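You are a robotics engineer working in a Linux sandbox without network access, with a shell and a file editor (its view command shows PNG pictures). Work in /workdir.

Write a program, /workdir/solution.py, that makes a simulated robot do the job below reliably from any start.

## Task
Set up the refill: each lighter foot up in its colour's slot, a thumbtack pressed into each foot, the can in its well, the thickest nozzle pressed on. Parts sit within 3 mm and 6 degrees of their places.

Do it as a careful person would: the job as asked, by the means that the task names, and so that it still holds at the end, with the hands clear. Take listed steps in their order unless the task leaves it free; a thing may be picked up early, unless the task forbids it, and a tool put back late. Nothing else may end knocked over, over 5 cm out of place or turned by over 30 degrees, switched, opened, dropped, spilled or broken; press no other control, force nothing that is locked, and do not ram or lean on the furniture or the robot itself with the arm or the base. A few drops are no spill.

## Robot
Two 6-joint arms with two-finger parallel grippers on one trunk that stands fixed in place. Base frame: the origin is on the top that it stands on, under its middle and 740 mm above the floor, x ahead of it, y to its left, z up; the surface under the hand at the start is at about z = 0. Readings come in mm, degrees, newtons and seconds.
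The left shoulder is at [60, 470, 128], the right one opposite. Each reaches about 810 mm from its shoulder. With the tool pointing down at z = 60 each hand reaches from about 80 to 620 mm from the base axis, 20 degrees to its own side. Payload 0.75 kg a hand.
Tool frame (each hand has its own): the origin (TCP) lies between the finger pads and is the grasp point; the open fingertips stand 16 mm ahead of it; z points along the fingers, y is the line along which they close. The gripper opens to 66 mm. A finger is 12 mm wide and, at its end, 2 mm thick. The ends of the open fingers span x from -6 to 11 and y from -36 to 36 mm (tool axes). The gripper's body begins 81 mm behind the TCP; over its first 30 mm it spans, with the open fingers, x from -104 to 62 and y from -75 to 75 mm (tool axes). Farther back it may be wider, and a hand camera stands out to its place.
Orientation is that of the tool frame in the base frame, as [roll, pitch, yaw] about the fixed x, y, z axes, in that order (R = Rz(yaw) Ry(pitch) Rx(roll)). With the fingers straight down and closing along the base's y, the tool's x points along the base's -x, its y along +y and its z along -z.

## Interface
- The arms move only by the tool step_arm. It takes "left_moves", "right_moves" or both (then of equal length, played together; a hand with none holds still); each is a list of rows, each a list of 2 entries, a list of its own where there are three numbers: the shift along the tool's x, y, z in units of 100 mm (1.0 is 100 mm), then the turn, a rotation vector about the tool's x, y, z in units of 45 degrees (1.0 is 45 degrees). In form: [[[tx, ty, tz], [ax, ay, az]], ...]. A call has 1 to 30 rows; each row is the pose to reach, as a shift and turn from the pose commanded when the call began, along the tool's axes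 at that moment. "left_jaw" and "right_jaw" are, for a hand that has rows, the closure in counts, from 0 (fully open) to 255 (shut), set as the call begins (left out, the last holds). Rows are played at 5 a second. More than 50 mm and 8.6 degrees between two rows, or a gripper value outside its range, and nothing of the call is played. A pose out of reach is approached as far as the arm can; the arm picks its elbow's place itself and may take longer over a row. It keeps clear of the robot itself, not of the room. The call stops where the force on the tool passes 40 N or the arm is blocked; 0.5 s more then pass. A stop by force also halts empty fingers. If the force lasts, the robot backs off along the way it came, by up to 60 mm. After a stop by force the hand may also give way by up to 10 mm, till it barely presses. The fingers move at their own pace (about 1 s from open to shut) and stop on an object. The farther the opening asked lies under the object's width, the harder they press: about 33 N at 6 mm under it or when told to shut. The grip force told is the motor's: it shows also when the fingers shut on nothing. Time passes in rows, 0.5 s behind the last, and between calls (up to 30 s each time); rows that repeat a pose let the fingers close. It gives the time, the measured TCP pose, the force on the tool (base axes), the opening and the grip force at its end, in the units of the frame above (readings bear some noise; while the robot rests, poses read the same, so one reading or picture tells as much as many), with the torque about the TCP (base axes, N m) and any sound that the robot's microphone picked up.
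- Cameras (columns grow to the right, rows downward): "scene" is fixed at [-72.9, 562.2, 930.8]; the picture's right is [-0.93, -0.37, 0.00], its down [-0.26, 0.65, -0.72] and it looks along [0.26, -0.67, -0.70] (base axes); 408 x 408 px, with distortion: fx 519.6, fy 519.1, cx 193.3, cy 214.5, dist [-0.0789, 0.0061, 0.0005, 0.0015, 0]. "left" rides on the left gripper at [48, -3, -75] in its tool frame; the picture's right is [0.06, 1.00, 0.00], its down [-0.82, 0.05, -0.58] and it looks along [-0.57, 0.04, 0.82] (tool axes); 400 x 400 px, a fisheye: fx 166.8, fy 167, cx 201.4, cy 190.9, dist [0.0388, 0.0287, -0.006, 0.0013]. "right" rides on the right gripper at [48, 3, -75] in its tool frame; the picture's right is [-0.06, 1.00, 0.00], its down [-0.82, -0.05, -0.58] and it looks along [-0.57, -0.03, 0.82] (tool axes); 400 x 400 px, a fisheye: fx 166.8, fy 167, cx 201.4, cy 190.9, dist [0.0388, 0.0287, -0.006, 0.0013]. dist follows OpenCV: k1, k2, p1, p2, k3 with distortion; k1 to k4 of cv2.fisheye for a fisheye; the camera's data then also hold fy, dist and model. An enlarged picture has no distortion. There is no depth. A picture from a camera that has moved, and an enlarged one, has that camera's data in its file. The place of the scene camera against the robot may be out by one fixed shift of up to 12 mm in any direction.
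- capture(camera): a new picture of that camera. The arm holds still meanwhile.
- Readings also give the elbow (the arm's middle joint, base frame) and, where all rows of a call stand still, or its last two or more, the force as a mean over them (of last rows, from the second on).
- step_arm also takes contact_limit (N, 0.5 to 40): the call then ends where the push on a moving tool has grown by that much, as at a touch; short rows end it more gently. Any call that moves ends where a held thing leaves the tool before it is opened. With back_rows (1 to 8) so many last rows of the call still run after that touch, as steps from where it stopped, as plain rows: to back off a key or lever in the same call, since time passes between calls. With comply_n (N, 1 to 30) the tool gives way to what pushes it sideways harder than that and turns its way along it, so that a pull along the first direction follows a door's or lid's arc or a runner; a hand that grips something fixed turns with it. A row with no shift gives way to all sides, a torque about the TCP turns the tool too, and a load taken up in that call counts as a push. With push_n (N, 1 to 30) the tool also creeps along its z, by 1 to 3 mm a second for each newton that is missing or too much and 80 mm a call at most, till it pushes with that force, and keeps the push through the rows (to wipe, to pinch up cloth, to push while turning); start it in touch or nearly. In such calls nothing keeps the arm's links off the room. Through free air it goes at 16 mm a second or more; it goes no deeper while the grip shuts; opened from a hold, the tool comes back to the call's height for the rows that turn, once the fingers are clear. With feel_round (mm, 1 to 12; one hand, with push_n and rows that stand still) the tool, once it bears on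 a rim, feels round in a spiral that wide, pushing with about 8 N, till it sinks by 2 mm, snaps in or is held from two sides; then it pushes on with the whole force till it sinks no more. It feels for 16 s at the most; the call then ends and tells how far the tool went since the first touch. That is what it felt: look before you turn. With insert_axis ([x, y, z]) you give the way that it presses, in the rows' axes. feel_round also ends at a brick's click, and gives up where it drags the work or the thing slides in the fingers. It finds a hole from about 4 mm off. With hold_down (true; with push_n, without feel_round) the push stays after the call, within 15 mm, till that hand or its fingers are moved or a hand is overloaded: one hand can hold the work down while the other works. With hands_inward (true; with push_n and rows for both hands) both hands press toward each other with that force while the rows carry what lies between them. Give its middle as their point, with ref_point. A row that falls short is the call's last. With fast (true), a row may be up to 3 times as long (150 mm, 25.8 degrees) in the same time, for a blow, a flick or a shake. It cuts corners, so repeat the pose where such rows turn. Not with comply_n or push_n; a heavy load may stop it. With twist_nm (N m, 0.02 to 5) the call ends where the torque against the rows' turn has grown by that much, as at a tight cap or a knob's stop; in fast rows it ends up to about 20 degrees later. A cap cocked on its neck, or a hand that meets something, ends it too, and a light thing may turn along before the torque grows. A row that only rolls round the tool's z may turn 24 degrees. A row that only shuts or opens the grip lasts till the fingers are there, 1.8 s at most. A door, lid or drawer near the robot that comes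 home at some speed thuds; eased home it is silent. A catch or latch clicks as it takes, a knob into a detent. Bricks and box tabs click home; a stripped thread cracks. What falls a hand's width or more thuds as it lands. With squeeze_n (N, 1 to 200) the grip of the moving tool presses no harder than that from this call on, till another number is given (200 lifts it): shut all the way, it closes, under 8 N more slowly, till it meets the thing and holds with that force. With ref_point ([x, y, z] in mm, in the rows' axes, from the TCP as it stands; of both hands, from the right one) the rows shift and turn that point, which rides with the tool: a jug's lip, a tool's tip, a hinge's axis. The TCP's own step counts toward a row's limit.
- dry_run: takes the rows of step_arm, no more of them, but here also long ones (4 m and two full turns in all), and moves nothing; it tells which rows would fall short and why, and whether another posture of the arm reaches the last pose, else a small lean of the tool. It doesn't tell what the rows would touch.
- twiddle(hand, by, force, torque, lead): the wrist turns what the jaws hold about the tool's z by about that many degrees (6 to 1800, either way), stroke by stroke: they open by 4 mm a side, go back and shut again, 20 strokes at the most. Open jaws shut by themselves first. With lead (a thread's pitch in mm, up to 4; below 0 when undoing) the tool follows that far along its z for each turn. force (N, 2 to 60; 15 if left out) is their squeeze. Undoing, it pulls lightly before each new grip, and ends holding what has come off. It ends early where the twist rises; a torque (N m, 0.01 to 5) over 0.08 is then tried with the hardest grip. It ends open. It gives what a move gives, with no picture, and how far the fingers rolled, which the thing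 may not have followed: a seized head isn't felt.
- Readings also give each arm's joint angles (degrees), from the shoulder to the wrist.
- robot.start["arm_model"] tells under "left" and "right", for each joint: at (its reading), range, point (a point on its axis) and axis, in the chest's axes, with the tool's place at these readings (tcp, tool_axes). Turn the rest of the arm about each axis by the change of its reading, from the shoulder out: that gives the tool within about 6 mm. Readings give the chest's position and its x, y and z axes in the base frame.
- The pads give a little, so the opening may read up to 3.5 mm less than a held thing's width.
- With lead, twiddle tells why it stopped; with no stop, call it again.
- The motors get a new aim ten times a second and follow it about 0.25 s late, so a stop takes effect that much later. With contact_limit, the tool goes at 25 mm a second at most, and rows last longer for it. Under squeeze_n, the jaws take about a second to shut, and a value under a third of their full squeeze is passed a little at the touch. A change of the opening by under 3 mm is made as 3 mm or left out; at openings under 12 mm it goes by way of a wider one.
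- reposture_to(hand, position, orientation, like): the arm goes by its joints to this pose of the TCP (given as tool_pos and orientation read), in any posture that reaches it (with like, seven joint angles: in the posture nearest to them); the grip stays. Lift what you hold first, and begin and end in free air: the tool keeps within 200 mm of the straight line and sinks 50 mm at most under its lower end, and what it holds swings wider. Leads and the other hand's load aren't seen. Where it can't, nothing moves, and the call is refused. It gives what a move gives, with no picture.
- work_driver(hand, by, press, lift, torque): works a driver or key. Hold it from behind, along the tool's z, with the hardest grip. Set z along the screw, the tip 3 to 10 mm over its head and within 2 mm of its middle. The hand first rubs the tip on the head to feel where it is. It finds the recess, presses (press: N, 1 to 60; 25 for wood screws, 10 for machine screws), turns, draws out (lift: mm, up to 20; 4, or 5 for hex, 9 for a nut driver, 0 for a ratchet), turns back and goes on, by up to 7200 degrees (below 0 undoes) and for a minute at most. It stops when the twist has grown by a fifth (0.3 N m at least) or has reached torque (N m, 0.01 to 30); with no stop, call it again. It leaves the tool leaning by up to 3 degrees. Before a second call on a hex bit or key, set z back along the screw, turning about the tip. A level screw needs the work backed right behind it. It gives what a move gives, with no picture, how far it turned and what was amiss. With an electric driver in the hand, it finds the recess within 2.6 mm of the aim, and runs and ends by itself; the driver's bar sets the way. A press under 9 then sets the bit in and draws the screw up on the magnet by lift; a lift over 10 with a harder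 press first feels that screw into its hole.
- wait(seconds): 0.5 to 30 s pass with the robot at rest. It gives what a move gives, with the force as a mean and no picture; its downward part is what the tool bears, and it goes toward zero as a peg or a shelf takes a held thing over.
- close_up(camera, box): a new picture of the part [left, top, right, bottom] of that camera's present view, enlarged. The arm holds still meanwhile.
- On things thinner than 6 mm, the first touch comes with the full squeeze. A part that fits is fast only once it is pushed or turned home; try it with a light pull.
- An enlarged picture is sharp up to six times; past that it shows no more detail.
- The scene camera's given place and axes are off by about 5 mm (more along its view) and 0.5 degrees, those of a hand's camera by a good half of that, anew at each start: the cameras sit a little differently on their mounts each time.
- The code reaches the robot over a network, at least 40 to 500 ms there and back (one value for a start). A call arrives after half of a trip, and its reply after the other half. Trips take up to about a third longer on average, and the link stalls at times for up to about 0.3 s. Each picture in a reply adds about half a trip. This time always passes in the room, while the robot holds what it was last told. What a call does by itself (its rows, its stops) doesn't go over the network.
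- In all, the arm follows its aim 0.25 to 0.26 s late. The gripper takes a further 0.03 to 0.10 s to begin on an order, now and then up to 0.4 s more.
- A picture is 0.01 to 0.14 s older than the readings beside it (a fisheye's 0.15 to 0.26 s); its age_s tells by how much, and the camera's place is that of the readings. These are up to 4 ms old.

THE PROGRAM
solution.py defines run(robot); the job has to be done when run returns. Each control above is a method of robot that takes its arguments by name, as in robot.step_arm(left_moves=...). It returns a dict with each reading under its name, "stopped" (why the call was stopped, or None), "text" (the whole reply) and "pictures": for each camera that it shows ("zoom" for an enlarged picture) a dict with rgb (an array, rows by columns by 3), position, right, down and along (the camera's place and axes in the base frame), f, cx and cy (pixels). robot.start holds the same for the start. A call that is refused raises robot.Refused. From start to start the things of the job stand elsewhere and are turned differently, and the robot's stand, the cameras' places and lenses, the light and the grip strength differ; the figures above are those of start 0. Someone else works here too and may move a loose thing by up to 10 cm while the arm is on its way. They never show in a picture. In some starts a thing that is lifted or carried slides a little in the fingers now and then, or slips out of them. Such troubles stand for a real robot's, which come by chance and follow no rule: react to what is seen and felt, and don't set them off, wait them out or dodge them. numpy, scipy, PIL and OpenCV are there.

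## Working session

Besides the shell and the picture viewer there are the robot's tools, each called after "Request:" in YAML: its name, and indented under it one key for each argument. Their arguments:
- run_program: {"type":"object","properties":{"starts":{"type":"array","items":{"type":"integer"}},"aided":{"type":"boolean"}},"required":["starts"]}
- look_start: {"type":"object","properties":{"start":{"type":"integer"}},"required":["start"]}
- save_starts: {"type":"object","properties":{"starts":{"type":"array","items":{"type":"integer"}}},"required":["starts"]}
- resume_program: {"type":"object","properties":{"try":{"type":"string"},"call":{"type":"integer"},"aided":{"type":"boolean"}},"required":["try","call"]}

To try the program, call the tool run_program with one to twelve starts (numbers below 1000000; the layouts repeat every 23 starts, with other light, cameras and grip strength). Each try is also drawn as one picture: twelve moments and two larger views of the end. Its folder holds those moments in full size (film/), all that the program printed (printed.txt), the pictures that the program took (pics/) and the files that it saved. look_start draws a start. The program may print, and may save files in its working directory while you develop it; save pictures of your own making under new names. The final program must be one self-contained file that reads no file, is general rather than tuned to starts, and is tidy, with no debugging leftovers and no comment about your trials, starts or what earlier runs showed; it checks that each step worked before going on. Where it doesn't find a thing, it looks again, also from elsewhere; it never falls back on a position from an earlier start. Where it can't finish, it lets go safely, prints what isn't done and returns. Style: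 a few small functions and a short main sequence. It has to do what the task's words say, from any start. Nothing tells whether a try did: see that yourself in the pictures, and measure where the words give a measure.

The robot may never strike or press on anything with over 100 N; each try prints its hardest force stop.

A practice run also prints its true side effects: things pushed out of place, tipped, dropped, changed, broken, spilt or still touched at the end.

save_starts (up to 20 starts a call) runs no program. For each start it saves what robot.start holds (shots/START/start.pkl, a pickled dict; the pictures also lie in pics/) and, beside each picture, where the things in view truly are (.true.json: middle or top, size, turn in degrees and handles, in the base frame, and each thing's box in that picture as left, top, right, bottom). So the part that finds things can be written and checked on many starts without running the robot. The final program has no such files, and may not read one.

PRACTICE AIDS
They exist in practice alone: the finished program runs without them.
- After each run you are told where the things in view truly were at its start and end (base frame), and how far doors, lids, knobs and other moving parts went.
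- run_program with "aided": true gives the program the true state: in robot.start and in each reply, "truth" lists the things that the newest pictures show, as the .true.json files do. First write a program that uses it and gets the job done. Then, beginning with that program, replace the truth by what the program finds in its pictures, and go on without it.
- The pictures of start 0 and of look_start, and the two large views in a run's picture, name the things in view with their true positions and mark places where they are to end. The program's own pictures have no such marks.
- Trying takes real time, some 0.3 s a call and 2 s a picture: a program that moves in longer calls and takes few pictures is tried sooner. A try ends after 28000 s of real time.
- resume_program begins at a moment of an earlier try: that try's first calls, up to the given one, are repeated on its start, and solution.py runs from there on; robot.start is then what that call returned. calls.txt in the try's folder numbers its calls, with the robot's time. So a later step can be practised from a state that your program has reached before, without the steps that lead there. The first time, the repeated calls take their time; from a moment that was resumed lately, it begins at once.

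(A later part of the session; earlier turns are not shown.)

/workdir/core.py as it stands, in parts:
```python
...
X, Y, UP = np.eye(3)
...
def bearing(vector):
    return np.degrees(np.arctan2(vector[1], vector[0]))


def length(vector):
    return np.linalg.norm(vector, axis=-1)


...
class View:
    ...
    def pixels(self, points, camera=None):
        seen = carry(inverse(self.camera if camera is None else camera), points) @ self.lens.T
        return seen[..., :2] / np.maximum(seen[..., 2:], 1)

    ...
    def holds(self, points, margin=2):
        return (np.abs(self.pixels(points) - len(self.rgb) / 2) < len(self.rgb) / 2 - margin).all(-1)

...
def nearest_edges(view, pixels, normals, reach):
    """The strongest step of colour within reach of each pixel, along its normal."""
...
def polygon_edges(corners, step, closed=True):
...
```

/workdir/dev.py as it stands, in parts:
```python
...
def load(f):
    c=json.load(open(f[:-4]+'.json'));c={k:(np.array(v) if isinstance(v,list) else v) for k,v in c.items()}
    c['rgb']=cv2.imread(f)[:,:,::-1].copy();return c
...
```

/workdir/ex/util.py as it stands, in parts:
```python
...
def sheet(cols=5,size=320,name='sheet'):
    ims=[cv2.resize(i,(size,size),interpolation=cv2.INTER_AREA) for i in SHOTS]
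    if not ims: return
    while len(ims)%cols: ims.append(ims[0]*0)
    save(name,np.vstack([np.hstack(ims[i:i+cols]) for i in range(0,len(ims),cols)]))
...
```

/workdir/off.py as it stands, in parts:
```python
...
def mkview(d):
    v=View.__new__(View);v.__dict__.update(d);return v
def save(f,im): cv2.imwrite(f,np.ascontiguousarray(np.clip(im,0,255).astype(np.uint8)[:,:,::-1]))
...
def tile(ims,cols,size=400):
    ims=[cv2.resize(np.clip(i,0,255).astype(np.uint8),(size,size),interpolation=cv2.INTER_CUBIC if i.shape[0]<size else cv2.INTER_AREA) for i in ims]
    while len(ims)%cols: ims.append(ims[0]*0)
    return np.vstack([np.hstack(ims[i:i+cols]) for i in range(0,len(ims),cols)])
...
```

Request:
run_program:
  starts: [2,11]
  aided: true

```text
start 2: the program ran to its end; ended at 126 s after 71 calls; force stops 0; side effects: none; picture: runs/015_start2/film.png
truly, at the start (base frame, mm): empty lighter middle [216.0, -395.0, 7.0], turned 11.0 degrees; empty lighter middle [305.0, -427.0, 7.0], turned 20.0 degrees; empty lighter middle [419.0, -375.0, 7.0], turned -32.0 degrees; small gas can middle [435.0, -221.0, 70.0], turned 153.0 degrees; thumbtack middle [170.0, -65.0, 4.0], turned -38.0 degrees; thumbtack middle [154.0, -120.0, 4.0], turned -23.0 degrees; thick adapter nozzle middle [202.0, -160.0, 6.0], turned 63.0 degrees; burner tube middle [335.0, 295.0, 104.0], turned -90.0 degrees; wind shield middle [335.0, 295.0, 109.0], turned -90.0 degrees; scrap tray middle [265.0, 455.0, 9.0], turned -90.0 degrees; bench burner middle [335.0, 295.0, 38.0], turned -90.0 degrees; burner leaflet middle [614.0, 325.0, 133.0], turned -90.0 degrees; thin adapter nozzle middle [245.0, -270.0, 20.0], turned -90.0 degrees; middling adapter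 nozzle middle [245.0, -190.0, 20.0], turned -90.0 degrees; sooty jet middle [295.0, 165.0, 21.0], turned -90.0 degrees; new jet middle [255.0, 165.0, 21.0], turned -90.0 degrees
truly, at the end (base frame, mm): empty lighter middle [216.0, -395.0, 7.0], turned 11.0 degrees; empty lighter middle [305.0, -427.0, 7.0], turned 20.0 degrees; empty lighter middle [419.0, -375.0, 7.0], turned -32.0 degrees; small gas can middle [374.0, -242.0, 94.0], turned 135.0 degrees; thumbtack middle [170.0, -65.0, 4.0], turned -38.0 degrees; thumbtack middle [468.0, -291.0, 4.0], turned -6.0 degrees; thick adapter nozzle middle [343.0, -118.0, 42.0], turned -50.0 degrees; refill leaflet middle [606.0, -186.0, 133.0], turned -87.0 degrees; new jet middle [255.0, 165.0, 21.0], turned -90.0 degrees; burner tube middle [335.0, 295.0, 104.0], turned -90.0 degrees; wind shield middle [335.0, 295.0, 109.0], turned -90.0 degrees
[ 88.01 -56.2   -0.  ] [ 80. -56.   0.]
can t 20.8 p [ 90.96 -54.19 115.43] z [ 0.    0.01 -1.  ] F [-0.8 -0.7  5. ] w 37.8 29.2 q [31.6 21.5 81.8  3.1 76.5 35.6] 
 t 22.3 p [ 93.06 -59.12 168.22] z [-0.03 -0.02 -1.  ] F [ 0.2  1.1 -5.2] w 37.8 28.6 q [31.  21.5 71.5  3.  89.2 35.7] 
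held moved [-2.58 -5.49 -1.08 -1.55 -4.4   0.  ] score 0.38 at [ -1.56 -78.3   50.3 ] [-5.14  1.25]
[array([ 0.6, -0.9, -7.5]), array([1.1, 0.3, 1.7]), array([-0.3,  0. , -0.3])]
24 [  2.7  -74.69  34.05] [ 3.4  0.6 14.3]
12 [ 13.8  -77.8   29.66] [ 3.8 -4.9 22.5]
3 [  8.02 -78.29  16.08] [ 4.1 -7.1 28.5]
0 [  1.42 -77.65   5.71] [ 4.7 -9.2 29.3]
[(array([ 19., -77.,  94.]), 135.0, 17)]
down [array([-1.1, -4.3, -4.2]), array([ 0.1, -0.2, -0.4])] [-0.07  0.15  0.36  0.17 -0.19 -0.1 ]
shut t 74.5 p [-153.41   -1.72   21.88] z [ 0.    0.67 -0.74] F [-0.3 -0.3  4.2] w 3.7 28.8 q [  48.6    0.6  148.2   99.7   25.8 -126.6] 
up t 75.7 p [-153.42   -8.91   41.14] z [-0.    0.65 -0.76] F [-0.1  0.8 -4.2] w 3.7 28.8 q [  47.9   -4.9  147.5   83.    25.8 -108.8] 
can moved [ 0.01  0.86 -0.24 -0.54  0.45  0.  ] score 0.4 at [  0.01 -74.14   5.76] [0.45 0.54]
held moved [ 1.08 -0.66  0.3   3.5  -2.71 -0.  ] score 0.92 at [  0.74 -75.66 162.55] [-2.5  -3.76]
[array([-1.2, -3. ,  0.2]), array([ 0.6, -0.5, -0.9]), array([0.4, 1.1, 0.8]), array([ 0.5, -1.9, -0.6]), array([ 1.2,  1.6, -0.1]), array([-0.9, -0.3,  0.6]), array([-0.8, -0.7, -0.6]), array([ 1.1, -0.9,  0.1])]
over moved [  0.62   0.78   1.27  -2.22 -10.89  -0.  ] score 0.97 at [  0.6  -71.16 148.95] [-10.81   2.24]
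-1 [ 0.93 -1.06 -0.75] [0.  0.4 3. ] 4.0
-3 [ 0.98 -0.21 -2.29] [0.  0.4 2.1] 4.0
z-3 moved [0.35 0.39 0.23 0.26 0.91 0.  ] score 0.92 at [  2.44 -72.64 143.69] [ 0.72 -0.21]
-6 [-0.48  0.1  -6.14] [0.9 0.  3.5] 4.0
-9 [ -0.1    1.61 -11.03] [-0.2  0.7  2.6] 4.0
-10 [ -0.43   1.35 -11.95] [2.  3.  0.5] 4.0
end moved [-14.81  18.32 -10.49 -10.39  28.09   0.  ] score 0.11 at [-13.71 -54.51 128.26] [27.92  9.98]
[(array([-12.,  47.,  42.]), -50.0, 0)]

start 11: the program crashed; ended at 158 s after 79 calls; force stops 0; side effects: rf nozzle thick is still touched; picture: runs/015_start11/film.png
truly, at the start (base frame, mm): empty lighter middle [125.0, -335.0, 7.0], turned 9.0 degrees; empty lighter middle [280.0, -411.0, 7.0], turned 25.0 degrees; empty lighter middle [364.0, -424.0, 7.0], turned 30.0 degrees; small gas can middle [422.0, -250.0, 70.0], turned 87.0 degrees; thumbtack middle [397.0, 30.0, 4.0], turned 157.0 degrees; thumbtack middle [106.0, -161.0, 4.0], turned 167.0 degrees; thumbtack middle [243.0, 23.0, 4.0], turned -107.0 degrees; thick adapter nozzle middle [187.0, -280.0, 3.0], turned 56.0 degrees; burner tube middle [335.0, 295.0, 104.0], turned -90.0 degrees; wind shield middle [335.0, 295.0, 109.0], turned -90.0 degrees; scrap tray middle [265.0, 455.0, 9.0], turned -90.0 degrees; bench burner middle [335.0, 295.0, 38.0], turned -90.0 degrees; burner leaflet middle [614.0, 325.0, 133.0], turned -90.0 degrees; sooty jet middle [295.0, 165.0, 21.0], turned -90.0 degrees; new jet middle [255.0, 165.0, 21.0], turned -90.0 degrees; light switch rocker middle [736.0, -500.0, 453.0], turned to 7.0 degrees (shut -7.0, open 7.0)
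truly, at the end (base frame, mm): empty lighter middle [125.0, -335.0, 7.0], turned 9.0 degrees; empty lighter middle [280.0, -411.0, 7.0], turned 25.0 degrees; empty lighter middle [364.0, -424.0, 7.0], turned 30.0 degrees; small gas can middle [355.0, -240.0, 76.0], turned 87.0 degrees; thumbtack middle [397.0, 30.0, 4.0], turned 157.0 degrees; thick adapter nozzle middle [354.0, -239.0, 167.0], turned -98.0 degrees; refill leaflet middle [621.0, -158.0, 133.0], turned -91.0 degrees; sooty jet middle [295.0, 165.0, 21.0], turned -90.0 degrees; new jet middle [255.0, 165.0, 21.0], turned -90.0 degrees; burner tube middle [335.0, 295.0, 104.0], turned -90.0 degrees; wind shield middle [335.0, 295.0, 109.0], turned -90.0 degrees
truly, parts that move: light switch rocker turns from -7 (shut) to 7 (open) degrees: 7 at the start, 7 to 7 on the way, 7 at the end
.32  0.16 -1.4  -2.32  1.03  0.   -0.01 -0.6   0.3   0.37  0.    0.63  0.4  -0.18 -0.16 -0.09 -0.02]
[ 67.7  -84.12   0.  ] [ 67. -85.   0.]
can t 78.2 p [ 71.74 -83.24 114.16] z [-0.  0. -1.] F [-0.6 -1.   5.4] w 37.8 32.9 q [30.8 15.9 90.7  1.6 72.9 29.8] 
 t 79.6 p [ 71.06 -83.77 169.39] z [-0.03 -0.01 -1.  ] F [ 0.6  0.  -5.3] w 37.8 33.3 q [30.7 14.8 81.5  1.6 85.1 30. ] 
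held moved [-0.45  0.45  3.23 -1.6  -0.1   0.  ] score 0.6 at [  1.9  -72.62  62.8 ] [-1.47  0.98]
[array([ 1.1, -0.6,  1.7]), array([-0. ,  0.9, -1.1]), array([ 0.8, -1.1,  2.2]), array([-1. ,  0.8, -1.4]), array([-0.9,  0.4,  0.5])]
24 [  0.06 -73.65  29.06] [1.4 0.7 1.9]
12 [ -0.94 -74.14  18.48] [0.1 0.9 2. ]
3 [ -0.82 -73.48   9.17] [0.6 0.8 3.1]
0 [ -0.24 -73.46   9.06] [ 2.4  1.2 12.3]
[(array([  0., -75.,  76.]), 87.0, 0)]
down [array([-0.9, -2.5, -3.1]), array([0.4, 0. , 0.6])] [ 0.33 -1.54  0.6  -0.2  -0.35  0.22]
shut t 140.9 p [-177.55 -112.05   14.17] z [ 0.54 -0.35 -0.76] F [-2.1 -2.1  7.9] w 6.4 32.9 q [ 88.3   7.5 139.1 -37.2  62.4 -32.9] 
up t 142.1 p [-175.85 -115.57   37.19] z [ 0.54 -0.36 -0.76] F [ 0.2  0.5 -4.6] w 6.4 32.7 q [ 87.8   3.  138.5 -35.5  66.9 -37.1] 
can moved [ 0.01 -1.45  0.18 -0.09  0.23  0.  ] score 0.85 at [  0.01 -76.45   6.18] [0.23 0.09]
held moved [ -1.03  -0.21  -0.24   2.15 -12.22  -0.  ] score 0.9 at [ -1.39 -73.79 161.72] [-12.04  -2.18]
Traceback (most recent call last):
  File "solution.py", line 585, in run
    try: main(robot)
         ~~~~^^^^^^^
  File "solution.py", line 616, in main
    h.log=[];h.close_in(moved(top,2*UP)@inverse(held),.5,tip,8);print(h.log)
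             ~~~~~~~~~~^^^^^^^^^^^^^^^^^^^^^^^^^^^^^^^^^^^^^^^^
  File "solution.py", line 279, in close_in
    self.play([way + back * share for share in (0.5, 1, 1, *np.linspace(0.9, 0, 10))])
    ~~~~~~~~~^^^^^^^^^^^^^^^^^^^^^^^^^^^^^^^^^^^^^^^^^^^^^^^^^^^^^^^^^^^^^^^^^^^^^^^^^
  File "solution.py", line 242, in play
    self.reply = self.robot.step_arm(**options)
                 ~~~~~~~~~~~~~~~~~~~^^^^^^^^^^^
Refused: row 1 steps farther than a row can; nothing moved
```

```bash
cd /workdir && python3 -c "
import cv2,numpy as np
cv2.imwrite('tmp/a.png',np.vstack([cv2.imread(f'runs/015_start{s}/sheet.png') for s in (2,11)]))"
```

```text
(no output)
```

View /workdir/tmp/a.png

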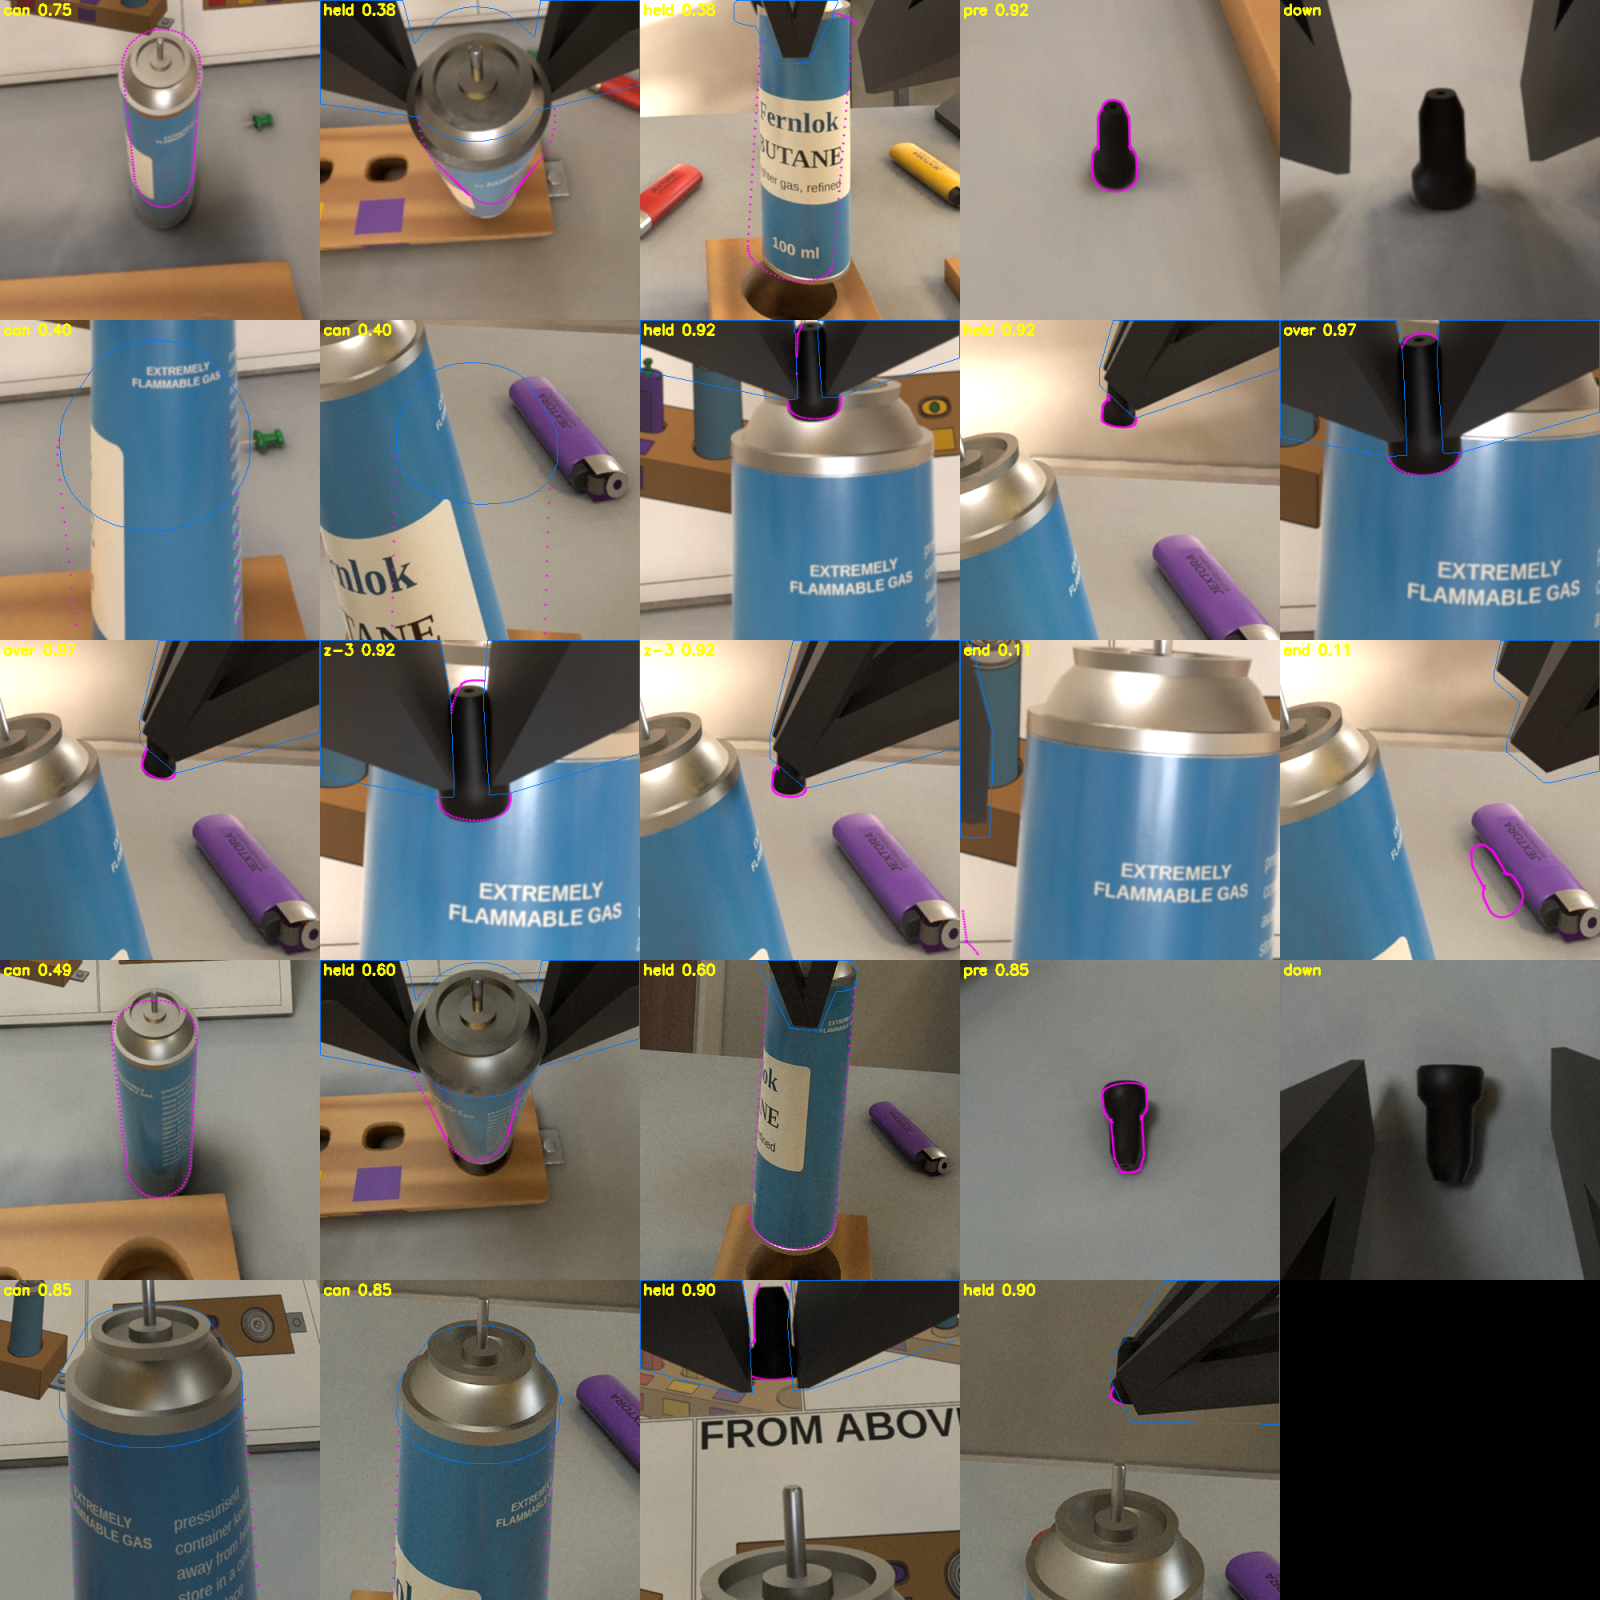

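```bash
cd /workdir && python3 - <<'E'
from off import *
L=pickle.load(open('runs/013_start2/log.pkl','rb'))
V=[mkview(L[i][2]) for i in (10,11,12)]
def ring(r,z,a0=0,a1=360,n=40):
    a=np.radians(a0+(a1-a0)*(np.arange(n)[:,None]+[.5,.51])/n);return np.stack([r*np.cos(a),r*np.sin(a),0*a+z],-1)
def model(g,b,i):
    M=[ring(g[0],g[1],b-100,b+100),ring(g[2],g[1],b-100,b+100),ring(g[3],g[4]),ring(g[5],g[4]),ring(g[7],g[8],b+100,b+260,10)]
    if i:
        M+=[ring(19.4,g[6],b-70,b+70)]
        for s in(90,-90):
            u=np.array([np.cos(np.radians(b+s)),np.sin(np.radians(b+s)),0])*g[9];M.append(polygon_edges([u+130*UP,u+138*UP],1,False))
        M.append(polygon_edges([[0,0,g[10]]+u*.5,[0,0,g[10]]-u*.5],.5,False))
    return np.concatenate(M)
g=np.array([19.7,117,17.7,13.4,127,11,113.5,5,127,1.4,140]);C=np.array([80,-56,0.]);S=np.zeros((3,3))
B=[bearing(v.camera[:3,3]-C) for v in V]
for reach in(12,8,6,4,3,3,2,2):
    E=[]
    for i,v in enumerate(V):
        m=model(g,B[i],i)+C+S[i];px=v.pixels(m[:,0]);w=np.diff(v.pixels(m),axis=1)[:,0];n=w[:,::-1]*[1,-1]/length(w)[:,None]
        e,cl=nearest_edges(v,px,n,reach);E.append((e,n,cl&v.holds(m[:,0],4)))
    def f(x): return np.concatenate([((v.pixels(model(x[:11],B[i],i)[:,0]+C+x[11+3*i:14+3*i])-E[i][0])*E[i][1]).sum(1)[E[i][2]] for i,v in enumerate(V)]+[x[11:]*1,(x[:11]-g)*.3])
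    x=least_squares(f,np.r_[g,S.ravel()],loss='cauchy',f_scale=reach/5).x;g=x[:11];S=x[11:].reshape(3,3)
print(g,S,np.median(abs(f(x))));ims=[]
for i,v in enumerate(V):
    im=v.rgb.copy()
    for p in v.pixels(model(g,B[i],i)[:,0]+C+S[i]): cv2.circle(im,tuple((p*16).astype(int)),16,(255,0,255),-1,16,4)
    ims.append(im[::-1,::-1])
save('tmp/a.png',tile(ims,3,450))
E
```

```text
Traceback (most recent call last):
  File "<stdin>", line 22, in <module>
  File "<stdin>", line 21, in f
ValueError: operands could not be broadcast together with shapes (229,2) (228,2) 
```

View /workdir/tmp/a.png

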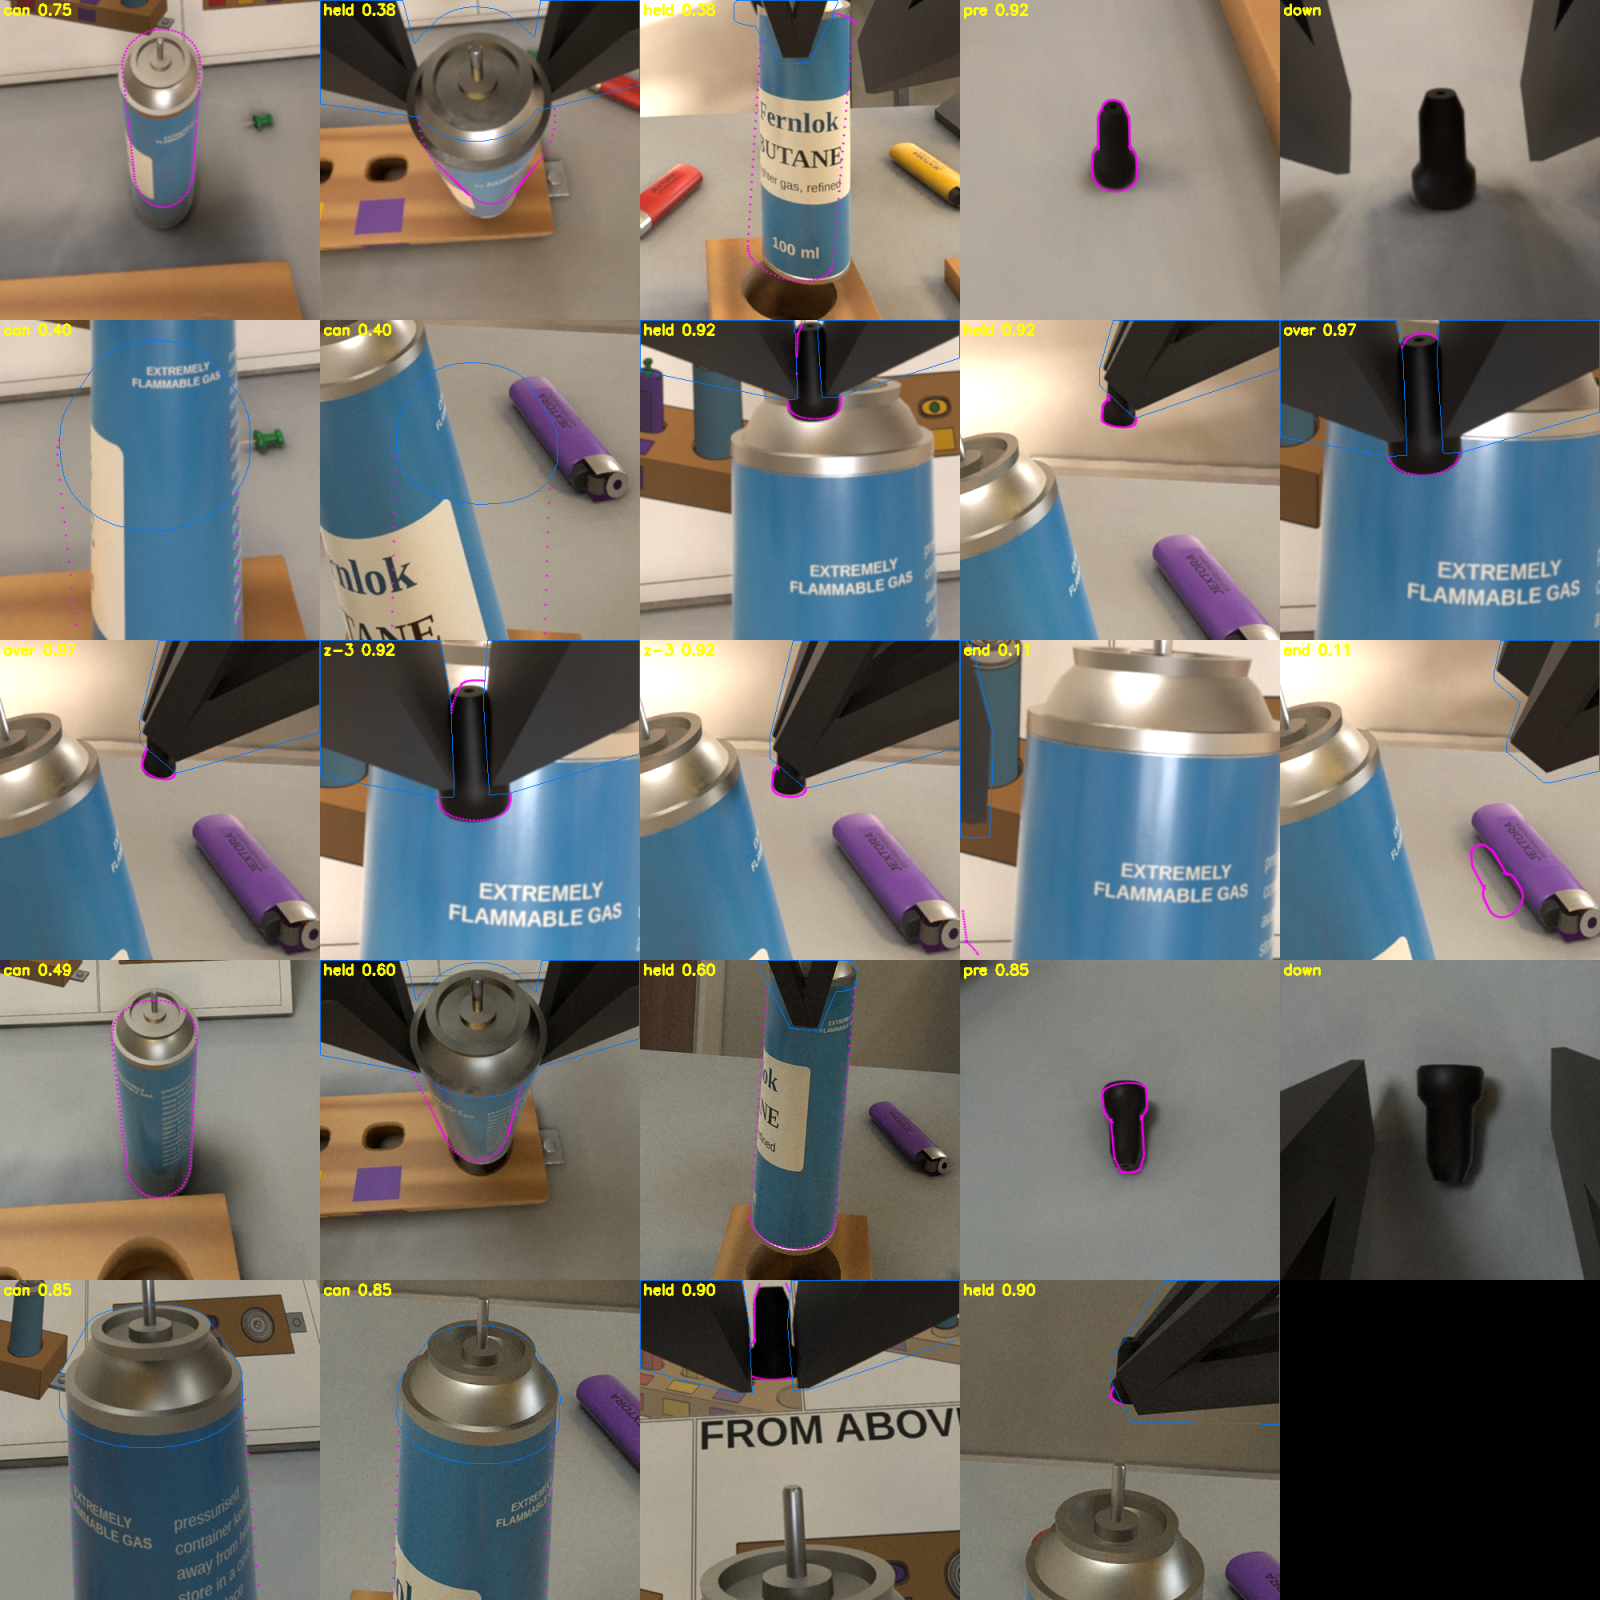

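```bash
cd /workdir && ls && cat build.sh && wc -l src/*.py ex/*.py && cat src/a_base.py src/b_view.py
```

```text
__pycache__
an1.py
an2.py
an3.py
build.sh
cache
cal0.py
cal1.py
core.py
dev.py
ex
g1.py
g2.py
mont.py
off.py
pics
plot.py
runs
shots
solution.py
src
start0
tmp
#!/bin/bash
# build.sh experiment.py -> solution.py = core + experiment
cd /workdir; cat src/[a-y]_*.py > core.py; cat core.py ex/util.py "$@" > solution.py
   55 src/a_base.py
   90 src/b_view.py
  170 src/c_hand.py
   88 src/d_rack.py
   96 src/e_shape.py
   21 ex/e1.py
   22 ex/e2.py
   26 ex/e3.py
   39 ex/e4.py
    0 ex/none.py
   84 ex/util.py
  691 total
import itertools

import cv2
import numpy as np
from scipy.ndimage import binary_fill_holes, gaussian_filter1d, map_coordinates
from scipy.optimize import least_squares
from scipy.spatial.transform import Rotation

X, Y, UP = np.eye(3)


class Trouble(Exception):
    """A step did not work."""


# ---------------------------------------------------------------- poses (4 x 4; mm, degrees)

def pose(place=(0, 0, 0), turn=(0, 0, 0)):
    result = np.eye(4)
    result[:3, :3] = cv2.Rodrigues(np.radians(np.array(turn, float)))[0]
    result[:3, 3] = place
    return result


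def inverse(frame):
    return np.linalg.inv(frame)


def carry(frame, points):
    return np.asarray(points, float) @ frame[:3, :3].T + frame[:3, 3]


def gap(start, goal):
    """Shift and turn (base axes) that lead from one pose to another."""
    turn = Rotation.from_matrix(goal[:3, :3] @ start[:3, :3].T).as_rotvec(degrees=True)
    return np.r_[goal[:3, 3] - start[:3, 3], turn]


def moved(frame, shift, turn=(0, 0, 0)):
    result = pose(turn=turn) @ frame
    result[:3, 3] = frame[:3, 3] + shift
    return result


def tool_pose(place, heading=0, lean=0, roll=0):
    """Fingers down, then leaning toward the heading; at roll 0 the camera is on the low side."""
    return pose(place, heading * UP) @ pose(turn=(180 - lean) * Y) @ pose(turn=roll * UP)


def bearing(vector):
    return np.degrees(np.arctan2(vector[1], vector[0]))


def length(vector):
    return np.linalg.norm(vector, axis=-1)


# ---------------------------------------------------------------- pictures

class View:
    """An enlarged picture and the pose of its camera."""

    def __init__(self, picture, camera):
        self.rgb, self.camera = picture["rgb"], camera
        self.lens = np.array([[picture["f"], 0, picture["cx"]], [0, picture["f"], picture["cy"]], [0, 0, 1]])

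    def pixels(self, points, camera=None):
        seen = carry(inverse(self.camera if camera is None else camera), points) @ self.lens.T
        return seen[..., :2] / np.maximum(seen[..., 2:], 1)

    def rays(self, pixels):
        ways = np.insert(np.asarray(pixels, float), 2, 1, -1) @ inverse(self.lens).T @ self.camera[:3, :3].T
        return ways / length(ways)[..., None]

    def on_level(self, pixels, z):
        ways, eye = self.rays(pixels), self.camera[:3, 3]
        return eye + ways * (z - eye[2]) / np.minimum(ways[..., 2:], -1e-3)

    def holds(self, points, margin=2):
        return (np.abs(self.pixels(points) - len(self.rgb) / 2) < len(self.rgb) / 2 - margin).all(-1)

    def sample(self, pixels):
        return np.stack([map_coordinates(plane, [pixels[..., 1], pixels[..., 0]], float, order=1, mode="nearest")
                         for plane in self.rgb.transpose(2, 0, 1)], -1)


def nearest_edges(view, pixels, normals, reach):
    """The strongest step of colour within reach of each pixel, along its normal."""
    steps = np.arange(-reach - 2, reach + 2.1, 0.5)
    colours = view.sample(pixels[:, None] + normals[:, None] * steps[:, None])
    slope = length(gaussian_filter1d(colours, 1.5, axis=1, order=1))
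    best = np.argmax((slope * np.exp(-0.5 * (steps / reach) ** 2))[:, 4:-4], 1) + 4
    before, peak, after = (slope[np.arange(len(best)), best + k] for k in (-1, 0, 1))
    offset = steps[best] + 0.25 * np.clip((before - after) / (before - 2 * peak + after - 1e-9), -1, 1)
    return pixels + normals * offset[:, None], peak > 2


def fit_edges(view, outline, spread, reaches):
    """Moves outline(values), pairs of points close together on edges, onto the picture's edges.
    Gives the values, their covariance and the share of the outline that then lies on an edge."""
    values = np.zeros(len(spread))
    for reach in reaches:
        pairs = outline(values)
        pixels, ways = view.pixels(pairs[:, 0]), np.diff(view.pixels(pairs), axis=1)[:, 0]
        normals = ways[:, ::-1] * [1, -1] / length(ways)[:, None]
        edges, clear = nearest_edges(view, pixels, normals, reach)
        clear &= view.holds(pairs[:, 0], reach + 2)

        def misses(v):
            return ((view.pixels(outline(v)[:, 0]) - edges) * normals).sum(1)[clear]
        fit = least_squares(lambda v: np.r_[misses(v), 0.3 * v / spread], values, loss="cauchy", f_scale=reach / 6)
        values = fit.x
    return values, inverse(fit.jac.T @ fit.jac + np.diag(0.01 / spread ** 2)), np.sum(np.abs(misses(values)) < 0.7) / len(pairs)


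def polygon_edges(corners, step, closed=True):
    corners = np.array(corners, float)
    pairs = []
    for start, end in zip(corners, np.roll(corners, -1, 0)[:None if closed else -1]):
        count = max(2, int(length(end - start) / step))
        shares = (np.arange(count)[:, None, None] + [[0.5], [0.51]]) / count
        pairs.append(start + shares * (end - start))
    return np.concatenate(pairs)


def rectangle(x, y, z, dx, dy):
    return [(x + a * dx / 2, y + b * dy / 2, z) for a, b in ((-1, -1), (1, -1), (1, 1), (-1, 1))]


# Hue range (degrees) and least saturation, once the table is made grey.
HUES = {"red": (335, 375, 0.5), "yellow": (38, 62, 0.5), "purple": (245, 305, 0.3),
        "blue": (185, 230, 0.3), "green": (80, 175, 0.25)}


def coloured(view, name, grey):
    hue, saturation, value = cv2.split(cv2.cvtColor((view.rgb / grey).astype(np.float32), cv2.COLOR_RGB2HSV))
    low, high, least = HUES[name]
    return ((hue - low) % 360 < high - low) & (saturation > least) & (value > 0.08)


def blobs(view, mask, z, least, most):
    """Outlines, laid on the level z, of the mask's patches with an area (mm²) in the range."""
    contours = cv2.findContours(mask.astype(np.uint8), cv2.RETR_EXTERNAL, cv2.CHAIN_APPROX_NONE)[0]
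    outlines = [view.on_level(c[:, 0], z) for c in contours if len(c) > 8]
    return [o for o in outlines if least < cv2.contourArea(o[:, :2].astype(np.float32)) < most]
```

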